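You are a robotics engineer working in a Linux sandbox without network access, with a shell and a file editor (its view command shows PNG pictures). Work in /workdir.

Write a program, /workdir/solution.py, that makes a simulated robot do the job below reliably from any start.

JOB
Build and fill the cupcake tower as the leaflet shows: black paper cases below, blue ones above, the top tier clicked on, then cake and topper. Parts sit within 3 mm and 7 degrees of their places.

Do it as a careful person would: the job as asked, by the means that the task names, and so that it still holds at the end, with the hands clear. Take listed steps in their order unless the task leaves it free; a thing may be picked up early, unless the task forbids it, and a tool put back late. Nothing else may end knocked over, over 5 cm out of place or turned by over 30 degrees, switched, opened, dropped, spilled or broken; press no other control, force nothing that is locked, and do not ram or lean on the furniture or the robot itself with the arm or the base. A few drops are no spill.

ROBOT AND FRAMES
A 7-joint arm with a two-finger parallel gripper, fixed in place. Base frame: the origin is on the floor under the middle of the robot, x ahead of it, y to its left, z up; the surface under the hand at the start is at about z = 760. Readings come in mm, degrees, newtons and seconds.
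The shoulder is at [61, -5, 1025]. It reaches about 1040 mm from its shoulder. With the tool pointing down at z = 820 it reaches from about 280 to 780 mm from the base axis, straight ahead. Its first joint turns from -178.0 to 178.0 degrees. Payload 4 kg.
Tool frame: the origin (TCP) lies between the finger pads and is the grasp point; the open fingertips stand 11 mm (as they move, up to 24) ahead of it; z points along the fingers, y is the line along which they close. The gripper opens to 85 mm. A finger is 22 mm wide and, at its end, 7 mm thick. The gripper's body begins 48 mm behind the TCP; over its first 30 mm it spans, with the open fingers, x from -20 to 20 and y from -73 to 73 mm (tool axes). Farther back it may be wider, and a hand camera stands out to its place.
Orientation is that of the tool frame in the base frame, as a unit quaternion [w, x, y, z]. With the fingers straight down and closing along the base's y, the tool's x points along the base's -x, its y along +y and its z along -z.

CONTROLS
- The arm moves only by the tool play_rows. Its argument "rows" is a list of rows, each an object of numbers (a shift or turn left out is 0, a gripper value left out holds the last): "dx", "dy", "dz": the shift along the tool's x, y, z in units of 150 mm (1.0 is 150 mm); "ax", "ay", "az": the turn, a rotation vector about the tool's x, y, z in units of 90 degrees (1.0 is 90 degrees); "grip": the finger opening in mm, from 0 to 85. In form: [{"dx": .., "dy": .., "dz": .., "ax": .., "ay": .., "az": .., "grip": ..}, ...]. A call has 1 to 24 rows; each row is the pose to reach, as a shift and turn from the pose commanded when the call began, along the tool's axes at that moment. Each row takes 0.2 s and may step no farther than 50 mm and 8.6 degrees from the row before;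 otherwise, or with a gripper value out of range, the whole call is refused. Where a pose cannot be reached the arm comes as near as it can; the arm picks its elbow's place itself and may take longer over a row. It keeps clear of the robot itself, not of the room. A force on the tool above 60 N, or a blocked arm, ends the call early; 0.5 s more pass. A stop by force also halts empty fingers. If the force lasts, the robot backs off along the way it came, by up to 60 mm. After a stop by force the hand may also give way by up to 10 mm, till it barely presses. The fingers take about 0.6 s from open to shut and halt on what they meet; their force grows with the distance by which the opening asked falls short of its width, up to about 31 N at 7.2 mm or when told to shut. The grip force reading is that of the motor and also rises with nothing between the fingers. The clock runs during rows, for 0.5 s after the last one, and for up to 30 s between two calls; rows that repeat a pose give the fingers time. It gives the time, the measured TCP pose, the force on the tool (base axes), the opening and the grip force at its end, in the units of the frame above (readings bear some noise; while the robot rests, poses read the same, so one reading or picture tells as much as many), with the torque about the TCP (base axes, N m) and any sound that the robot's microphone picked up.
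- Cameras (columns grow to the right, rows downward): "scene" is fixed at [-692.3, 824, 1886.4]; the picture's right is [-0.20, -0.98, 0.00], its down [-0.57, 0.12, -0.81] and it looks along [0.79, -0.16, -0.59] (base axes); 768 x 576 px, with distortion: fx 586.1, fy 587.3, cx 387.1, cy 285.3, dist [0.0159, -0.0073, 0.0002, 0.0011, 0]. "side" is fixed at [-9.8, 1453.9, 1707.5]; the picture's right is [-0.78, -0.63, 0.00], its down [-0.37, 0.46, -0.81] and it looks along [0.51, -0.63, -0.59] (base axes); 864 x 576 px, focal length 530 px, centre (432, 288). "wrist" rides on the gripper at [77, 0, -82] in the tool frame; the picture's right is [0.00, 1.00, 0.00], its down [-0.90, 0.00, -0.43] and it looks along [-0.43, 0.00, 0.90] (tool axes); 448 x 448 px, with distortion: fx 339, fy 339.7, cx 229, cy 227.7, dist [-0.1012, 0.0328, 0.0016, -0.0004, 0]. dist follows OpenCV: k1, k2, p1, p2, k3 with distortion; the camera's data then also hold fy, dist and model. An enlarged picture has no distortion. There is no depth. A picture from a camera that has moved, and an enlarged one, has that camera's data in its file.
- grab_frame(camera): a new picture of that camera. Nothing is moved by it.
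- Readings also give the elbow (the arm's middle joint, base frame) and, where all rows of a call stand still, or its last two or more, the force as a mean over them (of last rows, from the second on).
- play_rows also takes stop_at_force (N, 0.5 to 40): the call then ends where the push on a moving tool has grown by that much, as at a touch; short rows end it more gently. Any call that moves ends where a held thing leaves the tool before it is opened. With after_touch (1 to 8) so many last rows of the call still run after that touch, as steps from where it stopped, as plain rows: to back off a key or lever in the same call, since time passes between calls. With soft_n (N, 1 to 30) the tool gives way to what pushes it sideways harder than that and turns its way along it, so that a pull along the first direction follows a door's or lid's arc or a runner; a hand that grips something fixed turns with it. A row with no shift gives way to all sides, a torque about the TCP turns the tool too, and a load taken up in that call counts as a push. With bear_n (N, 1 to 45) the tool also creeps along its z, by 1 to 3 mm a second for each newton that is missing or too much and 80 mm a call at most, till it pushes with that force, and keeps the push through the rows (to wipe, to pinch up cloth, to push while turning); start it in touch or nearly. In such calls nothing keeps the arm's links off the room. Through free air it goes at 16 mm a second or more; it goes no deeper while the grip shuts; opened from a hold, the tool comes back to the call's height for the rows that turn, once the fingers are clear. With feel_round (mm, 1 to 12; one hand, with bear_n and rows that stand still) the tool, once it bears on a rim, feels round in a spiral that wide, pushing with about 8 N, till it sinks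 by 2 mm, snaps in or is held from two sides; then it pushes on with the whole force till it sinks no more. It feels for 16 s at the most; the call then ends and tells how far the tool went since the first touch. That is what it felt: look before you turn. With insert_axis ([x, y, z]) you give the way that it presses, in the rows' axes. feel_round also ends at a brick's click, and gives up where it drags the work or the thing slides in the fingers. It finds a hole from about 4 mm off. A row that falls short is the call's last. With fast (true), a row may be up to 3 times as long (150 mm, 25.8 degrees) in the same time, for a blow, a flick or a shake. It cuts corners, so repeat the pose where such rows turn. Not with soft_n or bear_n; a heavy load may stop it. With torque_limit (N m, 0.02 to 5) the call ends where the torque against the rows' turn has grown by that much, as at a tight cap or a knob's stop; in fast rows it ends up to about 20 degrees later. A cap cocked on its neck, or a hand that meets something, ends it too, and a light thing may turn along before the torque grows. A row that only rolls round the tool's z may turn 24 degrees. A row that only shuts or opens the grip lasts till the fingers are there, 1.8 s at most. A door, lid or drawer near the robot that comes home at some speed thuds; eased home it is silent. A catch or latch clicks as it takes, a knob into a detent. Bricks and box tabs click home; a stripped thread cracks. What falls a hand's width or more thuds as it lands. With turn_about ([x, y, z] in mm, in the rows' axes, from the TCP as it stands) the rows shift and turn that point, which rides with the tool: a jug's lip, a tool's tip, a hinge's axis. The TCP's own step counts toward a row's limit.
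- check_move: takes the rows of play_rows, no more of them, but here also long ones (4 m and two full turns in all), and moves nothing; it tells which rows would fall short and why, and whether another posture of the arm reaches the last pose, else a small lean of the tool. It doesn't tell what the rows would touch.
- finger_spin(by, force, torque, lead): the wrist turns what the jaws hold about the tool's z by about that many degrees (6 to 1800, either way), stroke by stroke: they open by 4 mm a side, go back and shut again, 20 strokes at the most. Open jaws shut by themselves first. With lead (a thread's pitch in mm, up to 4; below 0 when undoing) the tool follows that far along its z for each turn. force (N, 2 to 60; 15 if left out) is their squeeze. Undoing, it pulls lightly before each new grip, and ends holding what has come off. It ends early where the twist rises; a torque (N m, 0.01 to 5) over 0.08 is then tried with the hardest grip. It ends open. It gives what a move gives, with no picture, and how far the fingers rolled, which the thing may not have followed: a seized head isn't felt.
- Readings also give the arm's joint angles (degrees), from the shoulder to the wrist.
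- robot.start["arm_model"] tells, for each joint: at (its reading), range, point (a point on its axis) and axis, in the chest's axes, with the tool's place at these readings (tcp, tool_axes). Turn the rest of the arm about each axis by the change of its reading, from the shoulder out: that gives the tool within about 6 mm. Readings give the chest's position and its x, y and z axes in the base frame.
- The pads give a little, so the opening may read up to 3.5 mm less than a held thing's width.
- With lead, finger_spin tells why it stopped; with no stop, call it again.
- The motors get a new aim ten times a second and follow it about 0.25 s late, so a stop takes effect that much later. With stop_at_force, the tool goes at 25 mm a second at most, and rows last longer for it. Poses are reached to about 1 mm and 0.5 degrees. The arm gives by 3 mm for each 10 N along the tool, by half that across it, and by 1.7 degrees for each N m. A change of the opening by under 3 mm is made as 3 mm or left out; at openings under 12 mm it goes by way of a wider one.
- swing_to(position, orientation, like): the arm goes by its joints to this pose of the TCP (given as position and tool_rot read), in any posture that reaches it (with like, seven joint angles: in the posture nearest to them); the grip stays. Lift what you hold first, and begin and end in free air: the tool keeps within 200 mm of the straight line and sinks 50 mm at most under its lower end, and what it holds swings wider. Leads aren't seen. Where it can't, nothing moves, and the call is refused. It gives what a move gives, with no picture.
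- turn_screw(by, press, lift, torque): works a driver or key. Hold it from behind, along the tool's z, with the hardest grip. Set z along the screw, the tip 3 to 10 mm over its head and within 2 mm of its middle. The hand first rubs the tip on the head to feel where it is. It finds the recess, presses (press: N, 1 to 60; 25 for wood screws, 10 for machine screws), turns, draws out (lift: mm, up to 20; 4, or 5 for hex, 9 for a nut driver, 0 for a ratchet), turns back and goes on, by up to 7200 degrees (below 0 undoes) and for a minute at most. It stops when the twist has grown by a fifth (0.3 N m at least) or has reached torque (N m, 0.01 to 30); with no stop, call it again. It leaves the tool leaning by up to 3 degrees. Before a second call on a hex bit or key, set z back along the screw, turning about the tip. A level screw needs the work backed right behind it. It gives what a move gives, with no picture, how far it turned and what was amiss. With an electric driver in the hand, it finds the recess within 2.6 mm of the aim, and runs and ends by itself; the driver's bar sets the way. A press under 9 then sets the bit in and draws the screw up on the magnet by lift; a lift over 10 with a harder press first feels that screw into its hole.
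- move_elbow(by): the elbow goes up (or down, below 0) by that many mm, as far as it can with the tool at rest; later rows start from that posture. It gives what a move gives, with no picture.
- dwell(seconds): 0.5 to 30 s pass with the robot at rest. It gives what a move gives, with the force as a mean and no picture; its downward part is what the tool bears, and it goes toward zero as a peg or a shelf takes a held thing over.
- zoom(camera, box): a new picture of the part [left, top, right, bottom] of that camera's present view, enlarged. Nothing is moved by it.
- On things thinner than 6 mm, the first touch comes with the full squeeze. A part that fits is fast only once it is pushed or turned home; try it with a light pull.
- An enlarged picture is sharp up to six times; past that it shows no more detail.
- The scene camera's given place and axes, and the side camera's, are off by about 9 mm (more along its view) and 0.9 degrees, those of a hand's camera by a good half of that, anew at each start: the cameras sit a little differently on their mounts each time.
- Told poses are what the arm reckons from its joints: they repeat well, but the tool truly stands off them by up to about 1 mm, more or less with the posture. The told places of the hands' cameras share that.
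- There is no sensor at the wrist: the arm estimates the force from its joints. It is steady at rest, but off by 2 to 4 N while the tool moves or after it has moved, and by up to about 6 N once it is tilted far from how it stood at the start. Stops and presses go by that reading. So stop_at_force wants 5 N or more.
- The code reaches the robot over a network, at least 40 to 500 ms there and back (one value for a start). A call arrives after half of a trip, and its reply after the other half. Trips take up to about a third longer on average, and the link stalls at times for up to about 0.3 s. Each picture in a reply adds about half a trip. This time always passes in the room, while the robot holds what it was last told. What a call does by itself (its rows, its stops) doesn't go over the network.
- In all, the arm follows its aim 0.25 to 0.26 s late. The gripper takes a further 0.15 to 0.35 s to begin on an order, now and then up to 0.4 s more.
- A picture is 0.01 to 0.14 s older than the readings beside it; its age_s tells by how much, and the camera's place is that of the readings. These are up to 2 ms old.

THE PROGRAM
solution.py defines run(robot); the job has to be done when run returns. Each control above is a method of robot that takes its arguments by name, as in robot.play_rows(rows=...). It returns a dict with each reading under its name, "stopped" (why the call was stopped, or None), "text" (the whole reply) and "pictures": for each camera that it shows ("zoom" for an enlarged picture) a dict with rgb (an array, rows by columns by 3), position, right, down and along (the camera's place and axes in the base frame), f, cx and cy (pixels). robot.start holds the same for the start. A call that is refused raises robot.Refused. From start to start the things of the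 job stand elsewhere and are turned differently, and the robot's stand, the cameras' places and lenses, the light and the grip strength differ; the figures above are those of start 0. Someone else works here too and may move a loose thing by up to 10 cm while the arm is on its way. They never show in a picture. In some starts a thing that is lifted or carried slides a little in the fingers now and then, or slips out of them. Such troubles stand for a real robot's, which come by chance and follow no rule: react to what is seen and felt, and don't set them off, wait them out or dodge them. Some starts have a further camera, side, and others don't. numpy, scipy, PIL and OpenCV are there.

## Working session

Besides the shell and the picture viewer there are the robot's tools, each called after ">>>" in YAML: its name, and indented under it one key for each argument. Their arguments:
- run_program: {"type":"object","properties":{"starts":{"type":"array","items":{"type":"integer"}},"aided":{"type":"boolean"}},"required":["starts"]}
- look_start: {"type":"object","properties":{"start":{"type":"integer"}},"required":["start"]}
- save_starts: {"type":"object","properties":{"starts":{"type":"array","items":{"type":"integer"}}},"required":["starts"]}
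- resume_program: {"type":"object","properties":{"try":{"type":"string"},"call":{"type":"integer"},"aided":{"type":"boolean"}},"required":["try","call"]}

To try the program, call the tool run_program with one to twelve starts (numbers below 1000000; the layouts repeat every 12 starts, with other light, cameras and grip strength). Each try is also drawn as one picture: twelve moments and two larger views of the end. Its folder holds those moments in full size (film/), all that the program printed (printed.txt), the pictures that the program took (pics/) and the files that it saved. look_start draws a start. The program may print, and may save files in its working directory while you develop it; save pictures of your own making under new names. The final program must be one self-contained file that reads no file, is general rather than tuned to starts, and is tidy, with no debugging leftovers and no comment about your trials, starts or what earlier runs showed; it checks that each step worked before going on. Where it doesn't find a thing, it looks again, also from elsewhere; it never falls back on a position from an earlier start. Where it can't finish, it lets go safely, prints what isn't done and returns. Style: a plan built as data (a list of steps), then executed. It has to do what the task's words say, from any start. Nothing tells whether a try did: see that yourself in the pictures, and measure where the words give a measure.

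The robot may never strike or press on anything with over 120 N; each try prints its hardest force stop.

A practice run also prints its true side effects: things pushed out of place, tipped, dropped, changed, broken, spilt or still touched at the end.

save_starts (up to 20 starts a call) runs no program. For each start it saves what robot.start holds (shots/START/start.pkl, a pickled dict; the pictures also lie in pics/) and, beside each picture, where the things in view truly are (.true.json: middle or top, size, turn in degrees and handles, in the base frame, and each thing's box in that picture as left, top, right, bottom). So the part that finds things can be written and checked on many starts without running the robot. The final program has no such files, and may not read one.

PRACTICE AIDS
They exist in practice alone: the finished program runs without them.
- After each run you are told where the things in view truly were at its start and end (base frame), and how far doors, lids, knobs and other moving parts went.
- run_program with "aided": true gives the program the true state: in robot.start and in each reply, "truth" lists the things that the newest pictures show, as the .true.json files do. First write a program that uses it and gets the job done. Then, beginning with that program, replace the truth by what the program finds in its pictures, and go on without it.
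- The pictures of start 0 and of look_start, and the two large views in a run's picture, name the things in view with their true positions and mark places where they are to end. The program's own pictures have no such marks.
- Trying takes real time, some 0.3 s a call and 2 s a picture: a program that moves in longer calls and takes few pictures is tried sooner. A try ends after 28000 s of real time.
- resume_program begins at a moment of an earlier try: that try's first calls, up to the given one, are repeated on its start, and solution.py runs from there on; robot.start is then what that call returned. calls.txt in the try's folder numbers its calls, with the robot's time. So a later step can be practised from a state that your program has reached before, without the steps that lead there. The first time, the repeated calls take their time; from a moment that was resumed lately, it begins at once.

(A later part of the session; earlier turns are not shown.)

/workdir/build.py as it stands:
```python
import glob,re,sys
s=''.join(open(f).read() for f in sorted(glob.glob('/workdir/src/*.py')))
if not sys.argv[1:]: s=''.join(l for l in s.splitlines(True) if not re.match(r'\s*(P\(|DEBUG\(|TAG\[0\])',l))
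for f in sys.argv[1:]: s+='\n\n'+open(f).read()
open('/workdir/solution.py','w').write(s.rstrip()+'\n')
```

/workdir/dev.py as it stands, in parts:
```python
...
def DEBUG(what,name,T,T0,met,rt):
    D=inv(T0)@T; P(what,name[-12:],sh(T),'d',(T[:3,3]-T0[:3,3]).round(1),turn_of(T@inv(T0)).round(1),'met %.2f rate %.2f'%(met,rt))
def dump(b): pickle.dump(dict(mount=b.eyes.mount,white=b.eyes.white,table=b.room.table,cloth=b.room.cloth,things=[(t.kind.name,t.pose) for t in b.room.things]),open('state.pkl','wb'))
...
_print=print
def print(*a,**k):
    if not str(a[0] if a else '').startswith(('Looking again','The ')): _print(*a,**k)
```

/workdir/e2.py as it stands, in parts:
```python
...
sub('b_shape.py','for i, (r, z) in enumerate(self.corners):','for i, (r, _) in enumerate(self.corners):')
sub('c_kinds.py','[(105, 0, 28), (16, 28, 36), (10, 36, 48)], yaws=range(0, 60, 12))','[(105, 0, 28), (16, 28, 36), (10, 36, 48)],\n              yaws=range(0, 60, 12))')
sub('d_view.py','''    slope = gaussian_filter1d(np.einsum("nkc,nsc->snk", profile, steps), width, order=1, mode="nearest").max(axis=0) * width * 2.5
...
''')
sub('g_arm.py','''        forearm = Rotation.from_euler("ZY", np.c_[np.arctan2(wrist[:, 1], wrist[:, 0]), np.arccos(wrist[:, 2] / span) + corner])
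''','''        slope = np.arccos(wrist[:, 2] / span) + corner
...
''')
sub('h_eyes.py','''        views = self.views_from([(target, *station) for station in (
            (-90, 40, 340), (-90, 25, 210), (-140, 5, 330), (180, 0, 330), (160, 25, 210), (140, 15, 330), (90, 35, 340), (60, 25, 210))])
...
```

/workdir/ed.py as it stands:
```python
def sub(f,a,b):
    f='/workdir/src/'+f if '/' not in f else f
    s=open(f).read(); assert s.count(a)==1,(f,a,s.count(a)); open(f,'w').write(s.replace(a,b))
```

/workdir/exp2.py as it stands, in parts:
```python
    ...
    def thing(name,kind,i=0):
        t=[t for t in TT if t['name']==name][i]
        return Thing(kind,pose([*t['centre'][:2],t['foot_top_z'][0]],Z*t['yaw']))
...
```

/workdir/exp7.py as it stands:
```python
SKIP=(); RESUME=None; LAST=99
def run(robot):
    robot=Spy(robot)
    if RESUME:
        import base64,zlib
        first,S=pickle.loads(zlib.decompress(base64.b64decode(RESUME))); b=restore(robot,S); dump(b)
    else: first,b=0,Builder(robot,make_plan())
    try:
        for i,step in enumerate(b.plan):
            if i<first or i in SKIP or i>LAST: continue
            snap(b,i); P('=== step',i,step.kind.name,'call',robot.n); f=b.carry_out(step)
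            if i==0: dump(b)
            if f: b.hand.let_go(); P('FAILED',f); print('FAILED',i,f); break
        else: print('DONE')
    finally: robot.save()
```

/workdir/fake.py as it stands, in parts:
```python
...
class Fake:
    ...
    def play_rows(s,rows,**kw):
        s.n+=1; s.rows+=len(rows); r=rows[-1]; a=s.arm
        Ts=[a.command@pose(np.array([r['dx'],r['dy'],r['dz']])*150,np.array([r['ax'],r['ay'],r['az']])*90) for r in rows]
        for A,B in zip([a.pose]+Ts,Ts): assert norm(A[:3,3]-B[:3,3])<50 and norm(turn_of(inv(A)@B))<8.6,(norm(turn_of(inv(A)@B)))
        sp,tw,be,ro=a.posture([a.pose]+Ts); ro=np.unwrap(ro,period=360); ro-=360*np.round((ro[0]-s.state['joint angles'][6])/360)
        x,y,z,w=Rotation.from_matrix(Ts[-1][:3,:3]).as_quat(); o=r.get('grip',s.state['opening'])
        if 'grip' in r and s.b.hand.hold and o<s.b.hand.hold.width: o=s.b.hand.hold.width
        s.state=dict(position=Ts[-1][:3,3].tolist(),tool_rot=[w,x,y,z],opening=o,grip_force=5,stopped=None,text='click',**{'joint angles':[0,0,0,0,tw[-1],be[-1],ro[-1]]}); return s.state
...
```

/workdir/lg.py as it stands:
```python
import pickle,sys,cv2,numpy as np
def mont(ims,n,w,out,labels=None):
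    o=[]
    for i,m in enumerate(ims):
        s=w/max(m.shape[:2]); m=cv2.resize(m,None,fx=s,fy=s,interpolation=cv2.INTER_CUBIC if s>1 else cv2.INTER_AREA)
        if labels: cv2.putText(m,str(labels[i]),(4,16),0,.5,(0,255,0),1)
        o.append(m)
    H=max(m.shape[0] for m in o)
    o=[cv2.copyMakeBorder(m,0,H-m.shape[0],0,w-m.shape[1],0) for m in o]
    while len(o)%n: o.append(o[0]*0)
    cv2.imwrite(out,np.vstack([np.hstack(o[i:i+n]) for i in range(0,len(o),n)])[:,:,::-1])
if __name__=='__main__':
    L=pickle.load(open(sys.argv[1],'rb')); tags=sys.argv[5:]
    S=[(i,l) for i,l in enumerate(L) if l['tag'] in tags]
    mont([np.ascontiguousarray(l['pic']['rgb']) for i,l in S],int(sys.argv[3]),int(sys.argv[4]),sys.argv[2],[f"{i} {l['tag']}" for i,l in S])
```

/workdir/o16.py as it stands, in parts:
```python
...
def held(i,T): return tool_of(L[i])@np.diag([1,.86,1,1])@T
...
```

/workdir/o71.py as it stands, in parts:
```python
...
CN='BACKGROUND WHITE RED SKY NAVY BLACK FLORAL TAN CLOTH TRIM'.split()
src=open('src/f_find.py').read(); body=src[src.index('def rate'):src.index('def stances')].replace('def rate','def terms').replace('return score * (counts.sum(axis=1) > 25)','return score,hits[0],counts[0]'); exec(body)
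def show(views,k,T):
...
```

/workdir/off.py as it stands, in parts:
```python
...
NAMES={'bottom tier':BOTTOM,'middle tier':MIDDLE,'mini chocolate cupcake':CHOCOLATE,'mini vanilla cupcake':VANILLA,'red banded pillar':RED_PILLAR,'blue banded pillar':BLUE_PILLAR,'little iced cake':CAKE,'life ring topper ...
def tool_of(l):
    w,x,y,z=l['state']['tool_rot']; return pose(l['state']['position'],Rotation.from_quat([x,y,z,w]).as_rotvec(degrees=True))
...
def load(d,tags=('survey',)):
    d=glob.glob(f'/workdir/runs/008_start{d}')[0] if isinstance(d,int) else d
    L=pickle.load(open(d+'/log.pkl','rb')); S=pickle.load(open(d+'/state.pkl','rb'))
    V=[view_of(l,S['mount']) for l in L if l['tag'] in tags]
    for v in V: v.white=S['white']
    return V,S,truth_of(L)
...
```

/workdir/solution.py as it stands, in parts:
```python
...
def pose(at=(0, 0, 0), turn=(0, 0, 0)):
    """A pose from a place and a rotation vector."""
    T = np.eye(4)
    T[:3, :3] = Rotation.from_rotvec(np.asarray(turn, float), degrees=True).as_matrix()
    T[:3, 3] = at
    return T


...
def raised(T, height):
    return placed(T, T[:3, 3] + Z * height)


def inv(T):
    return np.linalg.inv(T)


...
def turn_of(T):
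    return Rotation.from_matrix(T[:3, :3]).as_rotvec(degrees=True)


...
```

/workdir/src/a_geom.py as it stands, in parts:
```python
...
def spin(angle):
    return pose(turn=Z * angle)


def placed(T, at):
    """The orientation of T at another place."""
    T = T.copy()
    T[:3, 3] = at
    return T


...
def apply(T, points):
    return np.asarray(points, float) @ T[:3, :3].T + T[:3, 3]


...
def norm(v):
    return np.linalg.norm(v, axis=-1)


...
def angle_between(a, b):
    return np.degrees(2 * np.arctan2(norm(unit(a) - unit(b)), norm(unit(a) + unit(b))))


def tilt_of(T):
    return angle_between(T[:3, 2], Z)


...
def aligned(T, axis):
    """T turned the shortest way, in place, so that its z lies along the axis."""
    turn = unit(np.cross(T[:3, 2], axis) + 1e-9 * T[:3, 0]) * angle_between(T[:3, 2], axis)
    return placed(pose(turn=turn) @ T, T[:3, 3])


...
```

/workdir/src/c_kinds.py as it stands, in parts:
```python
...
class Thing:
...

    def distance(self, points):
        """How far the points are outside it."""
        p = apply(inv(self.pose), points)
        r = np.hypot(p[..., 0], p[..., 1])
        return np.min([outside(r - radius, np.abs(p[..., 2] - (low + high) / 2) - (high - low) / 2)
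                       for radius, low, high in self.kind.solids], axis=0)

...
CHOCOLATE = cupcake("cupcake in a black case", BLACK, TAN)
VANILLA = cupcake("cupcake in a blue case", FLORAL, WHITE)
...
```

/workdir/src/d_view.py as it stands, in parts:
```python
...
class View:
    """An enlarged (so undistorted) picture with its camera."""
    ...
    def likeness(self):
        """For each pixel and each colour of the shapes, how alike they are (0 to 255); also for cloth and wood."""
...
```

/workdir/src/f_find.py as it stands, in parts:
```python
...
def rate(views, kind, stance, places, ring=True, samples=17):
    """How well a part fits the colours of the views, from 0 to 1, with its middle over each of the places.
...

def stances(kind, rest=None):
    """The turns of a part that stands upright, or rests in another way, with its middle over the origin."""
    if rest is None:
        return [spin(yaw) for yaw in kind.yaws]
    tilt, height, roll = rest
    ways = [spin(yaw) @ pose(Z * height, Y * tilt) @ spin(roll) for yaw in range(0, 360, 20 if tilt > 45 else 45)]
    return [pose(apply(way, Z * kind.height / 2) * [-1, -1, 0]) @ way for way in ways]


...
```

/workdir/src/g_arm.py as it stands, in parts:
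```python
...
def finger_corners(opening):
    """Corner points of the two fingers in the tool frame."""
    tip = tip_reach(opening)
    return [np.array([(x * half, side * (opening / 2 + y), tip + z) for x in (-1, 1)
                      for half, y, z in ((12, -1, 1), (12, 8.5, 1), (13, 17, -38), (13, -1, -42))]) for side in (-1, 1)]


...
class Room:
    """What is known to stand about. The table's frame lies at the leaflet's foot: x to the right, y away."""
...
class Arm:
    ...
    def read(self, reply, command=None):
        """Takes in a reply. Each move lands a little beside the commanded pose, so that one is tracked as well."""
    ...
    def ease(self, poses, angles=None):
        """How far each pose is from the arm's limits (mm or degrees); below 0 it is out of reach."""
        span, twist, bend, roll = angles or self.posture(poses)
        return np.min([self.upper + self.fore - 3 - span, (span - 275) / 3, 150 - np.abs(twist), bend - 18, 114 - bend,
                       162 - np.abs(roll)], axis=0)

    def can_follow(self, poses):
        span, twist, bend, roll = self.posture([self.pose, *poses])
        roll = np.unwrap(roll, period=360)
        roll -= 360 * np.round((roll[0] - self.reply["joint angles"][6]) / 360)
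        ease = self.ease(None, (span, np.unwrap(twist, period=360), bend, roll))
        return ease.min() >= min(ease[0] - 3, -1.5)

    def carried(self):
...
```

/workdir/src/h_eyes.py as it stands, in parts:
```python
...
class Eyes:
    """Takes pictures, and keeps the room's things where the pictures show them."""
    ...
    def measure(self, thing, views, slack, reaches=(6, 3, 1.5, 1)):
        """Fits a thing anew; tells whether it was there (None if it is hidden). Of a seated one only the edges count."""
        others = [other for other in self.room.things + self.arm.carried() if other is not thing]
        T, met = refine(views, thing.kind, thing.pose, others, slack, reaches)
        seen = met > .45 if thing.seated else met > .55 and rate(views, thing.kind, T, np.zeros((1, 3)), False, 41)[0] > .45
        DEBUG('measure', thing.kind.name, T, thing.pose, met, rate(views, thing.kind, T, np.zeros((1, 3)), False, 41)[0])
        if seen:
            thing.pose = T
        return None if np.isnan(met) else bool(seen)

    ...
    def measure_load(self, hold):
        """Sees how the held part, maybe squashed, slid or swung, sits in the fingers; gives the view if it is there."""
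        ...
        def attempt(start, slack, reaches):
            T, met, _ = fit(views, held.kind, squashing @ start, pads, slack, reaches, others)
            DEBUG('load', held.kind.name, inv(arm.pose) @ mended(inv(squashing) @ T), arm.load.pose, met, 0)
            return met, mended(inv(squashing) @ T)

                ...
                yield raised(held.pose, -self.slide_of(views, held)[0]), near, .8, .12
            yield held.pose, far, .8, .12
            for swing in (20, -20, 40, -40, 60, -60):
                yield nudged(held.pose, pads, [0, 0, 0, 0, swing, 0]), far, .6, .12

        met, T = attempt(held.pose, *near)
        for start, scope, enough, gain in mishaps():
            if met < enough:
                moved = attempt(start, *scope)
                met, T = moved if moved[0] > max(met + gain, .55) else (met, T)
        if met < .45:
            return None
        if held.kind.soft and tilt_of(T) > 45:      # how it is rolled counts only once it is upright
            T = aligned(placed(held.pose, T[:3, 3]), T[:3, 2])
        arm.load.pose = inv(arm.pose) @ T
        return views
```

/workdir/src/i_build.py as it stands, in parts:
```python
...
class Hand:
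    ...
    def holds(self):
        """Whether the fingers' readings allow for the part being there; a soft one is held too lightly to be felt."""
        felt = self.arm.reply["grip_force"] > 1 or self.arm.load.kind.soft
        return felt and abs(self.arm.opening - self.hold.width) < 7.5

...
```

```bash
cd /workdir && cat > o92.py <<'E'
import pickle,sys,numpy as np,cv2
d=sys.argv[1]; lo,hi=int(sys.argv[2]),int(sys.argv[3])
L=pickle.load(open(d+'/log.pkl','rb')); ims=[]
for i,e in enumerate(L):
    if lo<=e['n']<=hi and e['tag'] in('hover','load'):
        p=np.array(e['state']['position'])
        t=min([t for t in e['truth'] if 'cupcake' in t['name']],key=lambda t:np.linalg.norm(np.array(t['centre'])-p))
        print(i,e['n'],e['tag'],p,t['centre'],'yaw',t['yaw'],'tilt',t['tilt'])
        im=cv2.resize(np.array(e['pic']['rgb']),(300,300)); cv2.putText(im,f"{e['n']} {e['tag']}",(5,20),0,.6,(255,255,0),2); ims.append(im)
ims=ims[:12]
while len(ims)%4: ims.append(ims[0]*0)
cv2.imwrite('v/o92.png',np.vstack([np.hstack(ims[i:i+4]) for i in range(0,len(ims),4)])[...,::-1])
E
python3 o92.py runs/063_start230 315 556; awk '/^=== step 13/{f=1} /^=== step 14/{f=0} f' runs/063_start230/log.txt | grep -E "^measure" | cut -c1-130 | head -24
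```

```text
82 327 hover [137.2 764.8 868.4] [146.0, 788.0, 781.0] yaw 88.0 tilt 81
83 330 hover [137.3 763.7 868. ] [146.0, 788.0, 781.0] yaw 88.0 tilt 81
84 336 load [139.9 785.7 825.3] [145.0, 792.0, 781.0] yaw -177.0 tilt 81
85 337 load [139.9 785.7 825.3] [145.0, 792.0, 781.0] yaw -177.0 tilt 81
128 464 hover [130.8 768.  868.4] [142.0, 789.0, 781.0] yaw -177.0 tilt 81
129 471 hover [166.6 762.5 859.9] [142.0, 789.0, 781.0] yaw -177.0 tilt 81
130 481 load [173.2 579.  830. ] [176.0, 582.0, 804.0] yaw 167.0 tilt 36
131 482 load [173.2 579.  830. ] [175.0, 582.0, 804.0] yaw 167.0 tilt 36
146 530 hover [ 96.2 601.  841.7] [174.0, 584.0, 790.0] yaw -141.0 tilt 81
147 542 load [164.7 591.3 837.3] [153.0, 593.0, 818.0] yaw -178.0 tilt 23
148 544 load [159.8 593.1 835.9] [156.0, 593.0, 813.0] yaw -180.0 tilt 1
149 547 load [159.8 592.7 836.4] [156.0, 593.0, 814.0] yaw 180.0 tilt 1
150 554 hover [158.1 592.8 880.3] [156.0, 593.0, 793.0] yaw 180.0 tilt 0
measure  a blue case [164.1 772.8 777. ] y151.1 t80.3 d [-0.9 -0.  -0.2] [-0.6  0.8  0.2] met 0.83 rate 0.94
measure  a blue case [164.1 772.  777.2] y-168.9 t80.3 d [ 0.1 -0.8  0.2] [-7.6  6.6  1.5] met 0.81 rate 0.97
measure  a blue case [164.2 772.  777.4] y-168.9 t80.2 d [ 0.1 -0.   0.2] [-0.   0.1  0. ] met 0.80 rate 0.97
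measure middle tier [493.8 411.3 858.5] y47.0 t0.2 d [-0.1 -0.5 -0.1] [-0.1 -0.1  0.1] met 0.89 rate 0.51
measure  a blue case [544.  414.2 862.8] y2.4 t6.0 d [-1.9  1.1 -0.7] [ 3.9  4.8 45.5] met 0.21 rate 0.25
measure  a blue case [544.3 415.1 860.1] y13.7 t5.4 d [-1.6  1.9 -3.4] [ 5.1  2.2 56.8] met 0.21 rate 0.24
measure  a blue case [158.4 772.6 777. ] y41.8 t79.4 d [-1.2 -0.4  2.3] [ 61.9 -68.3 -16.6] met 0.70 rate 0.89
measure middle tier [493.6 411.4 858.5] y47.1 t0.2 d [-0.2  0.1 -0. ] [-0.  0.  0.] met 0.89 rate 0.51
measure  a blue case [544.8 413.4 861.6] y15.2 t3.1 d [-0.9  0.1 -1.9] [ 3.1  0.9 58.4] met 0.19 rate 0.24
measure  a blue case [543.7 414.  860.6] y0.7 t7.5 d [-2.   0.7 -2.9] [ 1.9  7.5 43.9] met 0.25 rate 0.29
measure  a blue case [158.5 772.3 777. ] y-158.1 t79.8 d [-0.  -2.5  2.1] [-79.1  81.6  25. ] met 0.80 rate 0.92
measure middle tier [493.7 411.4 858.6] y47.0 t0.2 d [0.1 0.  0.1] [-0.  0. -0.] met 0.89 rate 0.51
measure  a blue case [543.9 413.2 864.4] y-2.2 t6.8 d [-1.9 -0.1  0.8] [ 2.4  6.5 41. ] met 0.21 rate 0.28
measure  a blue case [544.2 413.4 861.4] y12.3 t5.1 d [-1.6  0.2 -2.2] [ 3.9  3.7 55.4] met 0.22 rate 0.26
measure  a blue case [158.2 772.  777.4] y-164.4 t80.4 d [-1.5 -0.6  0.8] [ 4.1 -4.2 -1.3] met 0.80 rate 0.91
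measure  a blue case [158.1 773.1 774.9] y-151.4 t81.3 d [-0.1  1.1 -2.5] [-10.2  10.4   2.4] met 0.81 rate 0.96
measure  a blue case [156.6 773.6 775.6] y-151.4 t81.4 d [-1.5  0.5  0.7] [ 0.  -0.2 -0.1] met 0.82 rate 0.96
measure middle tier [493.7 411.3 858.5] y47.1 t0.3 d [ 0.  -0.1 -0.1] [-0.  -0.   0.1] met 0.88 rate 0.52
measure  a blue case [544.4 413.  863.2] y2.6 t5.7 d [-1.4 -0.2 -0.3] [ 3.2  5.  45.8] met 0.22 rate 0.28
measure  a blue case [544.7 413.9 861. ] y13.0 t5.0 d [-1.1  0.7 -2.5] [ 4.5  2.5 56.1] met 0.23 rate 0.26
measure  a blue case [197.5 579.7 786.1] y-143.4 t81.4 d [-0.3  0.2  0.1] [-2.1  0.2 -0.7] met 0.90 rate 0.85
measure  a blue case [198.3 578.6 784.4] y-143.2 t82.1 d [ 0.8 -1.1 -1.8] [ 0.5 -0.8 -0.3] met 0.94 rate 0.91
measure  a blue case [155.8 592.6 768.7] y179.3 t0.8 d [-2.1 -0.7 -0.6] [-0.8 -0.2 -0.7] met 0.85 rate 0.81
measure middle tier [493.5 411.8 858.5] y46.8 t0.3 d [-0.2  0.4  0. ] [ 0.  -0.  -0.3] met 0.85 rate 0.18
```

View /workdir/v/o92.png

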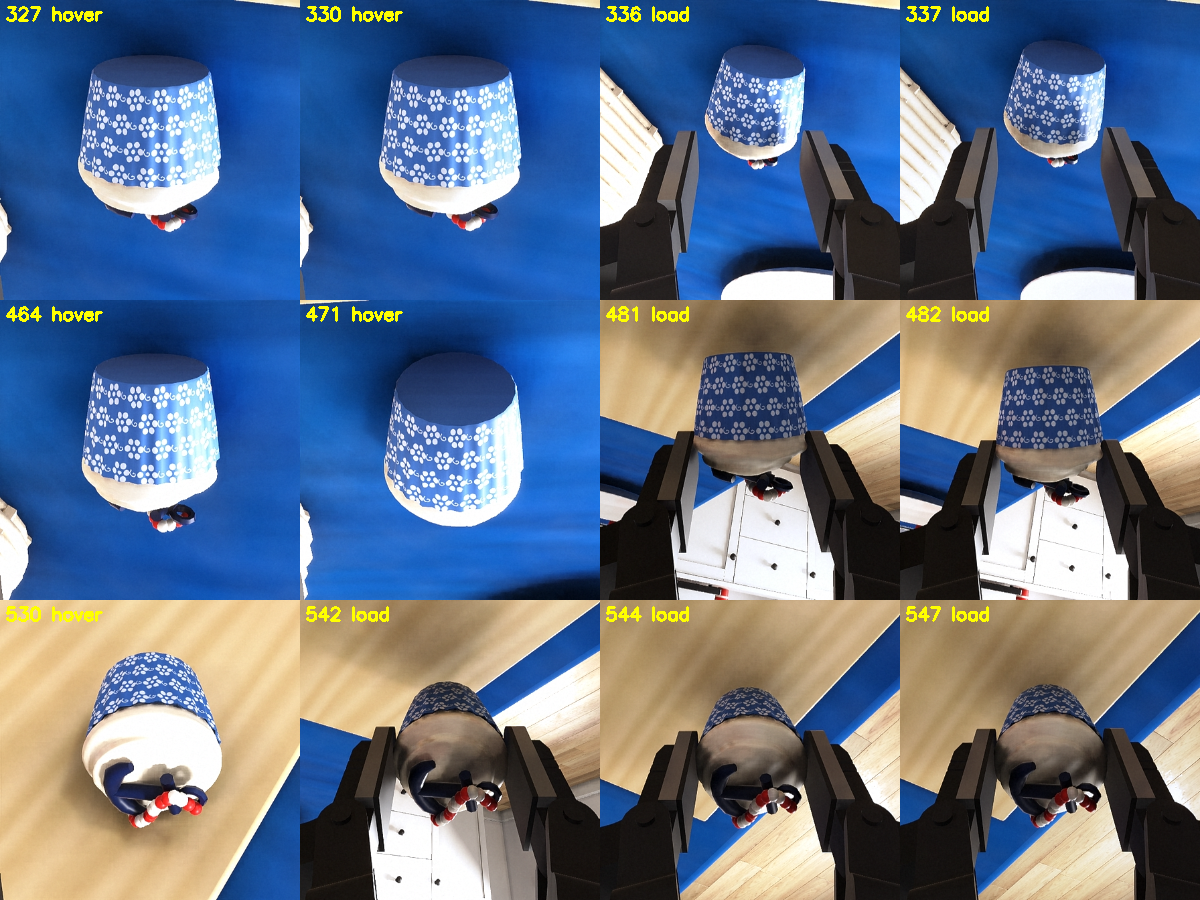

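```bash
cd /workdir
python3 - <<'E'
import json,glob
import numpy as np
d='/workdir/runs/062_start230'
calls=[l.split() for l in open(d+'/calls.txt')]
z=[c for c in calls if c[3]=='zoom']
fs=sorted(glob.glob(d+'/pics/*zoom.json'))
print(len(z),len(fs))
out=[]
for c,f in zip(z,fs):
    j=json.load(open(f))
    if int(c[0])>300: out.append(f"{c[0]}/{f[-13:-10]}:{'F' if j['f']<320 else 'z'}{np.int32(j['position']).tolist()}".replace(' ',''))
print(' '.join(out))
E
```

```text
154 154
305/345:z[449,533,1053] 308/349:z[296,456,1084] 311/352:z[141,746,971] 321/362:z[380,408,1022] 322/363:F[380,408,1022] 327/369:z[390,408,1065] 333/375:z[448,214,1084] 337/379:z[311,733,972] 346/389:z[509,416,1022] 347/390:F[509,416,1022] 352/395:z[506,408,1064] 355/398:z[300,378,1085] 357/401:z[-7,668,976] 362/406:z[267,638,976] 367/411:z[191,690,932] 377/421:z[255,593,896] 386/431:z[4,475,985] 392/437:z[275,427,986] 398/444:z[68,552,949] 408/454:z[271,590,877] 410/456:z[272,590,876] 418/464:z[198,531,961] 423/470:z[104,543,900] 428/475:z[105,543,913] 442/489:F[543,199,1187] 446/493:F[284,473,1187] 450/498:z[530,218,1085] 452/500:z[642,352,1128] 454/502:F[235,475,1103] 456/504:F[341,268,1102] 458/506:F[451,89,1103] 460/508:F[591,-43,1103] 465/513:F[569,152,1103] 467/515:F[360,267,1103] 470/518:F[172,374,1104] 473/522:F[39,505,1104] 477/526:z[94,559,961] 488/537:z[622,416,1011] 489/538:F[622,415,1011] 494/543:z[622,416,1055] 497/546:z[501,517,1128] 500/550:z[855,135,986] 507/557:z[550,428,1121] 508/558:F[550,428,1121] 514/564:z[537,424,1135] 517/567:z[575,225,1167] 520/570:z[734,10,955] 527/578:z[534,345,1122] 528/579:F[534,345,1122] 531/582:z[535,345,1075] 534/585:z[534,345,1150] 538/589:z[298,415,1181] 540/591:z[584,142,1001] 544/595:z[586,-135,1000] 548/600:z[766,-54,988] 556/608:z[522,162,943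] 559/611:F[545,354,1174] 560/612:z[545,354,1174] 563/615:z[546,354,1142] 568/620:z[545,352,1202] 571/623:z[487,213,1219] 575/627:z[300,417,1220] 579/632:z[490,214,1221] 583/636:z[540,443,1219] 590/643:z[518,446,1223] 593/646:z[317,499,1220] 595/648:z[297,415,1219] 599/652:z[488,213,1219] 602/655:z[542,342,1203] 609/663:z[552,365,1177] 612/666:z[489,215,1221]
```

```bash
cd /workdir && sed -n 405,442p runs/062_start230/calls.txt | awk '{printf "%s:%s:%s ",$1,$2,$4}'; echo; python3 - <<'E'
import cv2,numpy as np,json
d='/workdir/runs/062_start230/pics/'
ims=[]
for n in (411,421,444,454,456,464,470,475):
    im=cv2.resize(cv2.imread(d+f'{n}_zoom.png'),(260,260)); cv2.putText(im,str(n),(5,20),0,.6,(0,255,255),2); ims.append(im)
    j=json.load(open(d+f'{n}_zoom.json')); print(n,j['position'],np.round(j['along'],2),np.round(j['right'],2))
cv2.imwrite('/workdir/v/o93.png',np.vstack([np.hstack(ims[:4]),np.hstack(ims[4:])]))
E
```

```text
405:818.0:check_move 406:821.6:play_rows 407:823.0:play_rows 408:823.2:zoom 409:824.5:play_rows 410:824.9:zoom 411:826.6:play_rows 412:827.5:play_rows 413:829.4:play_rows 414:831.5:play_rows 415:833.6:move_elbow 416:837.0:play_rows 417:838.9:play_rows 418:839.1:zoom 419:842.9:play_rows 420:845.8:play_rows 421:851.1:play_rows 422:852.4:play_rows 423:852.6:zoom 424:854.3:play_rows 425:855.5:move_elbow 426:855.7:check_move 427:856.6:play_rows 428:856.8:zoom 429:857.3:check_move 430:859.0:play_rows 431:859.9:play_rows 432:861.5:play_rows 433:863.4:play_rows 434:864.8:play_rows 435:866.1:move_elbow 436:866.2:check_move 437:867.3:play_rows 438:868.4:move_elbow 439:868.6:check_move 440:872.8:play_rows 441:874.7:play_rows 442:874.9:zoom 
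411 [191.5, 690.8, 932.8] [-0.28  0.55 -0.79] [-0.66 -0.7  -0.26]
421 [255.0, 593.2, 896.9] [-0.61  0.03 -0.79] [ 0.29 -0.92 -0.26]
444 [68.2, 552.2, 949.2] [ 0.48  0.18 -0.86] [ 0.35 -0.94  0.  ]
454 [271.2, 590.8, 877.4] [-0.78  0.05 -0.62] [-0.07 -1.   -0.  ]
456 [272.7, 590.5, 876.6] [-0.79  0.05 -0.61] [-0.06 -1.    0.  ]
464 [198.8, 531.4, 961.3] [-0.21  0.37 -0.9 ] [-0.87 -0.5  -0.  ]
470 [104.2, 543.3, 900.0] [ 0.31  0.3  -0.9 ] [-0.72  0.69 -0.01]
475 [105.1, 543.6, 913.5] [ 0.31  0.3  -0.9 ] [-0.72  0.69 -0.01]
```

View /workdir/v/o93.png

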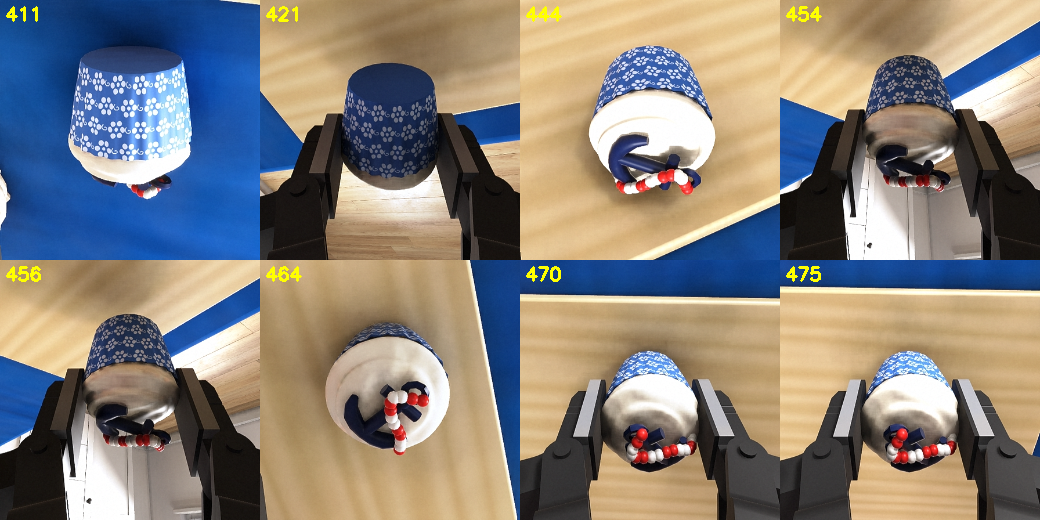

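```bash
cd /workdir && awk '/^  #52[4-9] |^  #5[3-5][0-9] |^  #56[0-2] /' runs/063_start230/log.txt | grep -v " pic " | sed -E "s/F \[[^]]*\] o [0-9.]+ [0-9.]+//; s/\['mean force.*//" | cut -c1-200; echo; grep -h "move 0" runs/06[03]_*/log.txt | sed -E 's/.*j \[([^]]*)\].*F.*\] o [0-9.]+ [0-9.]+ /\1 /' | awk -F, '{j=$3<0?-$3:$3; if(j>35) print}' | cut -c1-220 | head -12
```

```text
  #524 play 4 g=65.0  1107.6 [224.8, 506.4, 933.6] j [85, 33, 36, 92, -44, 61, -88]   
  #525 move 0  {'by': 200} 1108.8 [224.9, 506.4, 934.0] j [82, 32, 30, 92, -40, 59, -91]   ['out of reach, approached as far as the arm can: row 1']
  #526 check_move every row is in reach
  #527 play 17   1113.3 [95.4, 601.2, 933.8] j [121, 70, 46, 41, 10, 96, -106]   
  #528 check_move every row is in reach
  #529 play 3   1114.8 [96.2, 601.0, 841.7] j [120, 77, 44, 42, 8, 91, -112]   
  #531 play 2   1116.5 [111.9, 597.4, 827.6] j [121, 77, 44, 46, 8, 86, -113]   
  #532 play 5  {'stop_at_force': 7} 1119.4 [157.1, 587.5, 797.5] j [120, 78, 46, 54, 7, 78, -113]   
  #533 play 20 g=40.7  1124.5 [156.9, 587.5, 797.5] j [120, 78, 46, 54, 7, 78, -113]   
  #534 play 4   1126.0 [156.5, 587.7, 825.5] j [120, 75, 46, 54, 8, 79, -111]   
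  #535 check_move every row is in reach
  #536 play 4   1127.8 [156.5, 587.6, 894.3] j [120, 69, 47, 54, 10, 83, -108]   
  #537 move 0  {'by': 200} 1129.7 [156.5, 587.9, 894.5] j [111, 65, 20, 53, 33, 88, -120]   ['out of reach, approached as far as the arm can: row 1']
  #538 check_move every row is in reach
  #539 play 12   1133.0 [164.2, 592.3, 894.1] j [60, 52, -17, 61, -13, 73, -76]   
  #540 check_move every row is in reach
  #541 play 3   1134.5 [164.7, 591.3, 837.3] j [60, 56, -17, 64, -13, 67, -73]   
  #543 play 4   1137.1 [159.8, 593.1, 835.9] j [76, 51, -4, 67, -1, 63, -89]   
  #545 check_move every row is in reach
  #546 play 1   1138.9 [159.8, 592.7, 836.4] j [76, 51, -4, 67, -1, 62, -90]   
  #548 play 2  {'stop_at_force': 8} 1140.9 [159.3, 592.5, 815.8] j [77, 52, -4, 68, -1, 61, -90]   
  #549 play 1  {'stop_at_force': 6} 1142.0 [159.2, 593.1, 811.0] j [77, 53, -4, 68, -1, 60, -90]   
  #550 play 4 g=57.0  1143.8 [159.3, 593.1, 810.8] j [77, 53, -4, 68, -1, 60, -90]   
  #551 play 7   1145.9 [164.5, 593.1, 886.0] j [76, 48, -4, 63, -1, 70, -90]   
  #552 play 8   1148.6 [158.2, 592.9, 880.3] j [75, 48, -12, 65, 9, 68, -56]   
  #553 play 4 g=65.0  1150.3 [158.1, 592.8, 880.3] j [75, 48, -12, 65, 9, 68, -56]   
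  #555 play 2   1151.8 [154.9, 594.3, 858.9] j [76, 50, -11, 65, 9, 67, -58]   
  #556 play 5  {'stop_at_force': 7} 1154.8 [155.9, 592.8, 803.9] j [75, 54, -12, 68, 11, 60, -59]   
  #557 play 20 g=40.7  1160.1 [155.8, 592.8, 804.0] j [75, 54, -12, 68, 11, 60, -59]   
  #558 play 4   1161.6 [155.4, 593.2, 832.9] j [75, 52, -12, 67, 11, 63, -58]   
  #559 check_move every row is in reach
  #560 play 9   1164.8 [155.4, 593.2, 1004.3] j [76, 44, -12, 49, 9, 88, -56]   
  #561 check_move every row is in reach
  #562 play 22   1170.0 [529.5, 421.9, 1003.7] j [31, 53, -37, 38, 29, 95, 107]   

62, 36, -39, 65, 29, 85, 100  ['out of reach, approached as far as the arm can: row 1']
63, 26, 36, 94, -38, 64, -92  ['out of reach, approached as far as the arm can: row 1']
18, 11, -44, 101, 16, 65, 129  ['out of reach, approached as far as the arm can: row 1']
16, 21, 36, 107, -38, 56, -86  ['out of reach, approached as far as the arm can: row 1']
-14, 16, 38, 92, -17, 75, -99  ['out of reach, approached as far as the arm can: row 1']
5, 15, -38, 94, 17, 74, 98  ['out of reach, approached as far as the arm can: row 1']
-8, 16, -41, 109, 35, 58, 87  ['out of reach, approached as far as the arm can: row 1']
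12, 7, 45, 103, -26, 70, -93  ['out of reach, approached as far as the arm can: row 1']
-13, 11, -45, 98, 28, 72, 96  ['out of reach, approached as far as the arm can: row 1']
-11, 8, -41, 88, 24, 81, 104  ['out of reach, approached as far as the arm can: row 1']
72, 17, 36, 92, -18, 68, -130  ['out of reach, approached as far as the arm can: row 1']
41, 19, 37, 89, -21, 68, -128  ['out of reach, approached as far as the arm can: row 1']
```

```bash
cd /workdir && python3 build.py dev.py exp7.py && cat >> solution.py <<'E'


def run(robot):
    s=robot.start
    _print({k:s[k] for k in ('position','tool_rot','joint angles','elbow') if k in s})
    w,x,y,z=s['tool_rot']; T=pose(s['position'],Rotation.from_quat([x,y,z,w]).as_rotvec(degrees=True))
    def rows(ps): return [dict(zip(("dx","dy","dz","ax","ay","az"),np.r_[q[:3,3]/150,turn_of(q)/90].tolist())) for q in inv(T)@np.array(ps)]
    up=rows([raised(T,h) for h in range(20,161,20)])
    _print('check up:',robot.check_move(rows=up)['text'][:400])
    r=robot.play_rows(rows=up); _print('play:',r['position'],r['joint angles'],r['stopped'],[l for l in r['text'].split('\n') if 'row' in l or 'joints' in l])
E
```

```text
(no output)
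```

>>> resume_program:
  try: "062_start230"
  call: 425

```text
start 230: the program ran to its end; ended at 857 s after 2 calls; force stops 0; side effects: tower cupcake7 is still touched; picture: runs/064_start230/film.png
truly, at the start (base frame, mm): bottom tier middle [492.0, 411.0, 784.0], turned -43.0 degrees; mini chocolate cupcake middle [177.0, 581.0, 793.0], turned -140.0 degrees; mini chocolate cupcake middle [329.0, 623.0, 793.0], turned 144.0 degrees; mini chocolate cupcake middle [227.0, 642.0, 793.0], turned -76.0 degrees; mini chocolate cupcake middle [369.0, 539.0, 793.0], turned 13.0 degrees; mini chocolate cupcake middle [75.0, 629.0, 793.0], turned 81.0 degrees; mini chocolate cupcake middle [227.0, 535.0, 793.0], turned -35.0 degrees; mini vanilla cupcake middle [281.0, 696.0, 793.0], turned -68.0 degrees; mini vanilla cupcake middle [146.0, 788.0, 781.0], turned 88.0 degrees; mini vanilla cupcake middle [123.0, 701.0, 793.0], turned -157.0 degrees; mini vanilla cupcake middle [323.0, 470.0, 793.0], turned -29.0 degrees; red banded pillar middle [541.0, 192.0, 806.0], turned 51.0 degrees; blue banded pillar middle [605.0, 123.0, 804.0], turned -48.0 degrees; middle tier middle [685.0, 220.0, 787.0], turned -48.0 degrees; little iced cake middle [695.0, 78.0, 791.0], turned -48.0 degrees; life ring topper middle [724.0, 5.0, 804.0], turned -48.0 degrees
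truly, at the end (base frame, mm): bottom tier middle [492.0, 411.0, 784.0], turned -43.0 degrees; mini chocolate cupcake middle [437.0, 464.0, 807.0], turned -44.0 degrees; mini chocolate cupcake middle [475.0, 338.0, 807.0], turned -42.0 degrees; mini chocolate cupcake middle [509.0, 486.0, 807.0], turned -43.0 degrees; mini chocolate cupcake middle [547.0, 360.0, 807.0], turned -42.0 degrees; mini chocolate cupcake middle [565.0, 434.0, 807.0], turned -44.0 degrees; mini chocolate cupcake middle [420.0, 390.0, 807.0], turned -44.0 degrees; mini vanilla cupcake middle [495.0, 360.0, 887.0], turned -44.0 degrees; mini vanilla cupcake middle [159.0, 598.0, 820.0], turned 167.0 degrees; mini vanilla cupcake middle [442.0, 409.0, 887.0], turned -43.0 degrees; mini vanilla cupcake middle [492.0, 464.0, 887.0], turned -42.0 degrees; red banded pillar middle [492.0, 411.0, 833.0], turned 137.0 degrees; blue banded pillar middle [493.0, 412.0, 917.0], turned -132.0 degrees; middle tier middle [493.0, 411.0, 876.0], turned -43.0 degrees; little iced cake middle [695.0, 78.0, 791.0], turned -48.0 degrees; life ring topper middle [724.0, 5.0, 804.0], turned -48.0 degrees
{'position': [158.7, 598.3, 831.8], 'tool_rot': [0.002, -0.391, 0.921, -0.006], 'joint angles': [110.6, 80.5, 98.1, 67.7, -83.5, 100.9, -175.5], 'elbow': [-75.1, 394.0, 1088.1]}
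check up: would fall short: row 1, 2, 3, 4, 5, 6, 7, 8 (row 1: joint 7 at its end (1 is at the shoulder); short by 21.0 mm and 1.0 degrees; another posture of the arm reaches the last pose)
play: [158.6, 598.3, 831.9] [110.6, 80.5, 98.1, 67.7, -83.5, 100.9, -175.5] None ['out of reach, approached as far as the arm can: row 1 (row 1: joint 7 at its end (1 is at the shoulder); short by 21.0 mm and 1.0 degrees)', "joints allow a turn about the tool's z of: [0.0, -350.0]"]
```

```bash
cd /workdir && cp final_v2.py solution.py
cp -r src src_bak10; cat off.py | head -30; sed -n 1,45p o84.py | cut -c1-220
```

```text
import glob,os
exec(''.join(open(f).read() for f in sorted(glob.glob('/workdir/'+os.environ.get('SRC','src')+'/*.py'))))
import pickle,sys,time
TAG=['']
def P(*a): pass
def DEBUG(*a): pass
from lg import mont
NAMES={'bottom tier':BOTTOM,'middle tier':MIDDLE,'mini chocolate cupcake':CHOCOLATE,'mini vanilla cupcake':VANILLA,'red banded pillar':RED_PILLAR,'blue banded pillar':BLUE_PILLAR,'little iced cake':CAKE,'life ring topper':TOPPER}
def tool_of(l):
    w,x,y,z=l['state']['tool_rot']; return pose(l['state']['position'],Rotation.from_quat([x,y,z,w]).as_rotvec(degrees=True))
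def view_of(l,mount=np.eye(4)):
    return View(l['pic'],mount,[apply(tool_of(l),c) for c in finger_corners(l['state']['opening'])])
def truth_of(L):
    T={}
    for l in L:
        for t in l['truth'] or []: T[(t['name'],tuple(np.round(np.array(t['centre'])/20)))]=t
    return list(T.values())
def draw(view,things,m=None):
    m=view.rgb.copy() if m is None else m
    for t in things:
        for p in outline(view,t.kind.lathes,t.pose,spacing=2)[1]: m[int(p[1]+.5),int(p[0]+.5)]=(0,255,0)
    return m
def load(d,tags=('survey',)):
    d=glob.glob(f'/workdir/runs/008_start{d}')[0] if isinstance(d,int) else d
    L=pickle.load(open(d+'/log.pkl','rb')); S=pickle.load(open(d+'/state.pkl','rb'))
    V=[view_of(l,S['mount']) for l in L if l['tag'] in tags]
    for v in V: v.white=S['white']
    return V,S,truth_of(L)
ALL=[MIDDLE,TOP,CAKE,RED_PILLAR,BLUE_PILLAR,TOPPER]+[CHOCOLATE]*6+[VANILLA]*4
KINDS={k.name:k for k in ALL+[BOTTOM]}
# each fit of measure_load by itself, on the in-hand pictures of cupcakes over the tower; also with a false prior (as if it had swung or slid)
from off import *
from multiprocessing import Pool
loads=pickle.load(open('loads.pkl','rb'))
MID,MID2,NEAR,FAR=[1,.5,2.5,3,4,2],[.7,.4,2.5,1.6,2.5,1.5],[.8,.4,2.5,.7,2.5,1.5],[4,.5,8,5,10,4]
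def one(k):
    name,i,S,seated,l=loads[k]; A=tool_of(l)
    t=min(l['truth'],key=lambda t:norm(np.array(t['centre'])-A[:3,3])); kind=NAMES[t['name']]
    if kind is not VANILLA: return None
    hold=kind.holds[0]; o=l['state']['opening']
    v=View(l['pic'],S['mount'],[apply(A,c) for c in finger_corners(o)],S['white'],2.3*448/(kind.size+18)); others=[Thing(KINDS[n],T,True) for n,T in seated]
    T0=pose(np.array(t['centre'])-Z*24+Z*.7)@spin(t['yaw']); H=inv(A)@T0; T0=A@pose(-Y*apply(H,Z*hold.height)[1])@H
    out={}; sq=A@np.diag([1,min((o+1)/hold.width,1),1,1])@inv(A); rs=np.random.RandomState(k)
    for case,ch in (('still',np.zeros(6)),('moved',np.array([rs.uniform(-1,1),0,-rs.uniform(0,3),rs.choice([-4,0,4]),rs.uniform(-7,7),0]))):
        T1=nudged(T0,placed(A,apply(T0,Z*hold.height)),ch); pads=placed(A,apply(T1,Z*hold.height))
        def att(st,sl,re):
            T,met,_=fit([v],kind,sq@st,pads,sl,re,others); T=mended(inv(sq)@T); foot=A[:3,:3].T@((T[:3,3]-T0[:3,3])*[1,1,0])
            return met,tilt_of(T),foot[0],foot[1],T[2,3]-T0[2,3]
        sl=np.arange(-4,16,.5); sc=rate([v],kind,T1,-sl[:,None]*Z,False,121); Ts=raised(T1,-sl[sc.argmax()])
        out[case]=[att(T1,MID,(5,3,2,1,1)),att(T1,MID2,(5,3,2,1,1)),att(T1,NEAR,(4,2,1,1)),att(Ts,NEAR,(4,2,1,1)),att(T1,FAR,(13,8,4,2,1))]
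    return name,i,kind is VANILLA,t['tilt'],out
with Pool(2) as p: R=[r for r in p.map(one,range(len(loads)),8) if r]
pickle.dump(R,open(sys.argv[1],'wb'))
```

```bash
cd /workdir && cat > o94.py <<'E'
# in-hand fits of cupcakes whose first fit was poor: colour rate of the accepted fit, against whether it was truly held
from off import *
import re,types
from multiprocessing import Pool
def cases(d):
    try: lines=open(d+'/log.txt').read().split('\n'); S=pickle.load(open(d+'/state.pkl','rb'))
    except Exception: return []
    todo=[]
    for k,l in enumerate(lines):
        m=re.match(r'  #(\d+) pic (\d+) load',l)
        if m and re.match(r'load .*case',lines[k+1]):
            g=re.match(r'load +a (\w+) case \[([^]]*)\] y(\S+) t(\S+) d \[([^]]*)\] \[([^]]*)\] met (\S+)',lines[k+1])
            if g and not float(g[7])>=.6: todo.append((int(m[2]),g.groups()))
    if not todo: return []
    L=pickle.load(open(d+'/log.pkl','rb')); out=[]
    for i,(col,p,y,t,dd,turn,met0) in todo:
        l=L[i]; A=tool_of(l); kind=CHOCOLATE if col=='black' else VANILLA; hold=kind.holds[0]
        p=np.array(p.split(),float)-np.array(dd.split(),float); t=np.radians(float(t))
        axis=np.array([-np.sign(p[0])*np.sin(t),0,np.cos(t)]); H=aligned(pose(p),axis+[1e-6,0,0])
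        arm=types.SimpleNamespace(pose=A,opening=l['state']['opening'],load=Thing(kind,H)); arm.carried=lambda: [Thing(kind,A@arm.load.pose)]
        e=Eyes.__new__(Eyes); e.arm=arm; e.room=Room()
        v=View(l['pic'],S['mount'],[apply(A,c) for c in finger_corners(arm.opening)],S['white'],2.3*448/(kind.size+18)); e.view=lambda *a: v
        r=e.measure_load(hold)
        tr=[x for x in l['truth'] or [] if 'cupcake' in x['name']]
        T=A@arm.load.pose; mid=apply(T,Z*24)
        miss=min([norm(np.array(x['centre'])-mid) for x in tr]+[99])
        sq=A@np.diag([1,min((arm.opening+1)/hold.width,1),1,1])@inv(A)
        out.append((d[5:],l['n'],col,float(met0),bool(r),round(float(miss),1),round(float(angle_between(H[:3,2],arm.load.pose[:3,2]))),round(float(rate([v],kind,sq@T,np.zeros((1,3)),False,41)[0]),2),round(float(tilt_of(T)))))
    return out
ds=[d for d in sorted(glob.glob('runs/0[3-6]*')) if int(d[5:8])>=32]
with Pool(2) as p: R=sum(p.map(cases,ds,1),[])
pickle.dump(R,open('o94.pkl','wb'))
A=[r for r in R if r[4]]
print(len(R),'accepted',len(A))
print('right:',sorted(r[7] for r in A if r[5]<8))
for r in A:
    if r[5]>=8 or r[7]<.5: print(r)
E
export OMP_NUM_THREADS=1; time python3 o94.py 2>&1 | tail -40 | cut -c1-900
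```

```text
205 accepted 30
right: [0.58, 0.67, 0.68, 0.75, 0.76, 0.76, 0.81, 0.81, 0.85, 0.85, 0.85, 0.85, 0.89, 0.9, 0.95, 1.0, 1.0]
('036_start62', 589, 'blue', 0.0, True, 75.0, 8, 0.19, 9)
('036_start62', 590, 'blue', 0.0, True, 75.1, 8, 0.2, 9)
('036_start66', 413, 'blue', 0.0, True, 81.2, 4, 0.15, 4)
('036_start66', 414, 'blue', 0.0, True, 81.0, 5, 0.16, 5)
('045_start82', 919, 'blue', 0.31, True, 17.1, 19, 0.24, 61)
('045_start84', 495, 'blue', 0.27, True, 11.0, 2, 0.81, 2)
('045_start84', 499, 'blue', 0.0, True, 76.1, 15, 0.19, 15)
('045_start88', 653, 'blue', 0.13, True, 33.8, 15, 0.07, 16)
('045_start88', 657, 'blue', 0.12, True, 50.9, 23, 0.07, 38)
('060_start321', 186, 'black', 0.31, True, 8.9, 2, 0.89, 0)
('060_start327', 233, 'black', 0.11, True, 26.2, 56, 0.36, 25)
('063_start230', 336, 'blue', 0.2, True, 26.5, 55, 0.24, 28)
('063_start230', 481, 'blue', 0.34, True, 13.0, 31, 0.71, 51)
real	1m20.155s
user	2m24.648s
sys	0m7.269s
```

```bash
cd /workdir && cat > o95.py <<'E'
from off import *
loads=pickle.load(open('loads.pkl','rb')); R=[]
for name,i,S,seated,l in loads[::2]:
    A=tool_of(l); t=min(l['truth'],key=lambda t:norm(np.array(t['centre'])-A[:3,3])); kind=NAMES[t['name']]; hold=kind.holds[0]; o=l['state']['opening']
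    v=View(l['pic'],S['mount'],[apply(A,c) for c in finger_corners(o)],S['white'],2.3*448/(kind.size+18))
    T0=pose(np.array(t['centre'])-Z*24+Z*.7)@spin(t['yaw']); sq=A@np.diag([1,min((o+1)/hold.width,1),1,1])@inv(A)
    R.append((round(float(rate([v],kind,sq@T0,np.zeros((1,3)),False,41)[0]),2),name[-14:],kind.name[13:18]))
R.sort(); print(len(R),R[:10],np.percentile([r[0] for r in R],[1,5,25,50]))
E
export OMP_NUM_THREADS=1; python3 o95.py; grep -h -A1 "^load cake" runs/05[69]_*/log.txt runs/060_*/log.txt | grep "^slide" | awk '{print $3}' | sort -n | tr '\n' ' '
```

```text
313 [(0.41, '056_start402', 'blue '), (0.52, '046_start306', 'blue '), (0.54, '044_start73', 'blue '), (0.57, '059_start307', 'blue '), (0.58, '046_start302', 'blue '), (0.6, '056_start491', 'blue '), (0.62, '039_start1002', 'blue '), (0.62, '044_start72', 'black'), (0.62, '045_start88', 'blue '), (0.63, '056_start491', 'blue ')] [0.5712 0.682  0.81   0.86  ]
0.46 0.46 0.79 0.82 0.83 0.85 0.85 
```

```bash
cd /workdir && python3 - <<'E'
from ed import sub
sub('h_eyes.py',"""                moved = attempt(start, *scope)
                met, T = moved if moved[0] > max(met + gain, .55) else (met, T)
        if met < .45:
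            return None
        if held.kind.soft and tilt_of(T) > 45:      # how it is rolled counts only once it is upright
            T = aligned(placed(held.pose, T[:3, 3]), T[:3, 2])
        arm.load.pose = inv(arm.pose) @ T
        return views
""","""                better, moved = attempt(start, *scope)
                if better > max(met + gain, .55) and (not held.kind.soft or likeness(views, held.kind, squashing @ moved) > .4):
                    met, T = better, moved
        if met < .45:
            return None
        held.move_to(T)
        arm.load.pose = inv(arm.pose) @ held.pose
        return views
""")
sub('h_eyes.py',"""met > .55 and rate(views, thing.kind, T, np.zeros((1, 3)), False, 41)[0] > .45
        DEBUG('measure', thing.kind.name, T, thing.pose, met, rate(views, thing.kind, T, np.zeros((1, 3)), False, 41)[0])
        if seen:
            thing.pose = T
""","""met > .55 and likeness(views, thing.kind, T) > .45
        DEBUG('measure', thing.kind.name, T, thing.pose, met, likeness(views, thing.kind, T))
        if seen:
            thing.move_to(T)
""")
sub('f_find.py','''def stances(kind, rest=None):''','''def likeness(views, kind, T):
    """How well a part at T fits the colours of the views, whatever is round it."""
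    return rate(views, kind, T, np.zeros((1, 3)), False, 41)[0]


def stances(kind, rest=None):''')
sub('c_kinds.py','''    def distance(self, points):
        """How far the points are outside it."""''','''    def move_to(self, T):
        """Takes a new pose. A lying cake keeps its roll: that shows poorly, and counts only once it is upright."""
        self.pose = aligned(placed(self.pose, T[:3, 3]), T[:3, 2]) if self.kind.soft and tilt_of(T) > 45 else T

    def distance(self, points):
        """How far the points are outside it."""''')
sub('g_arm.py','''    def can_follow(self, poses):
''','''    def can_follow(self, poses):
        """Whether the poses lead no farther beyond the arm's limits than it is now, and leave the wrist unwound."""
''')
sub('g_arm.py','''        return ease.min() >= min(ease[0] - 3, -1.5)
''','''        return ease.min() >= min(ease[0] - 3, -1.5) and abs(roll[-1]) <= 180
''')
E
python3 build.py && python3 lint.py; export OMP_NUM_THREADS=1; python3 o94.py 2>&1 | tail -12 | cut -c1-300
```

```text
once []
undefined set()
long []
205 accepted 20
right: [0.58, 0.67, 0.68, 0.75, 0.76, 0.76, 0.81, 0.81, 0.85, 0.85, 0.85, 0.85, 0.89, 0.9, 0.95, 1.0, 1.0]
('045_start84', 495, 'blue', 0.27, True, 11.0, 2, 0.81, 2)
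('060_start321', 186, 'black', 0.31, True, 8.9, 2, 0.89, 0)
('063_start230', 481, 'blue', 0.34, True, 13.0, 31, 0.71, 51)
```

```bash
cd /workdir && python3 build.py dev.py exp7.py
```

```text
(no output)
```

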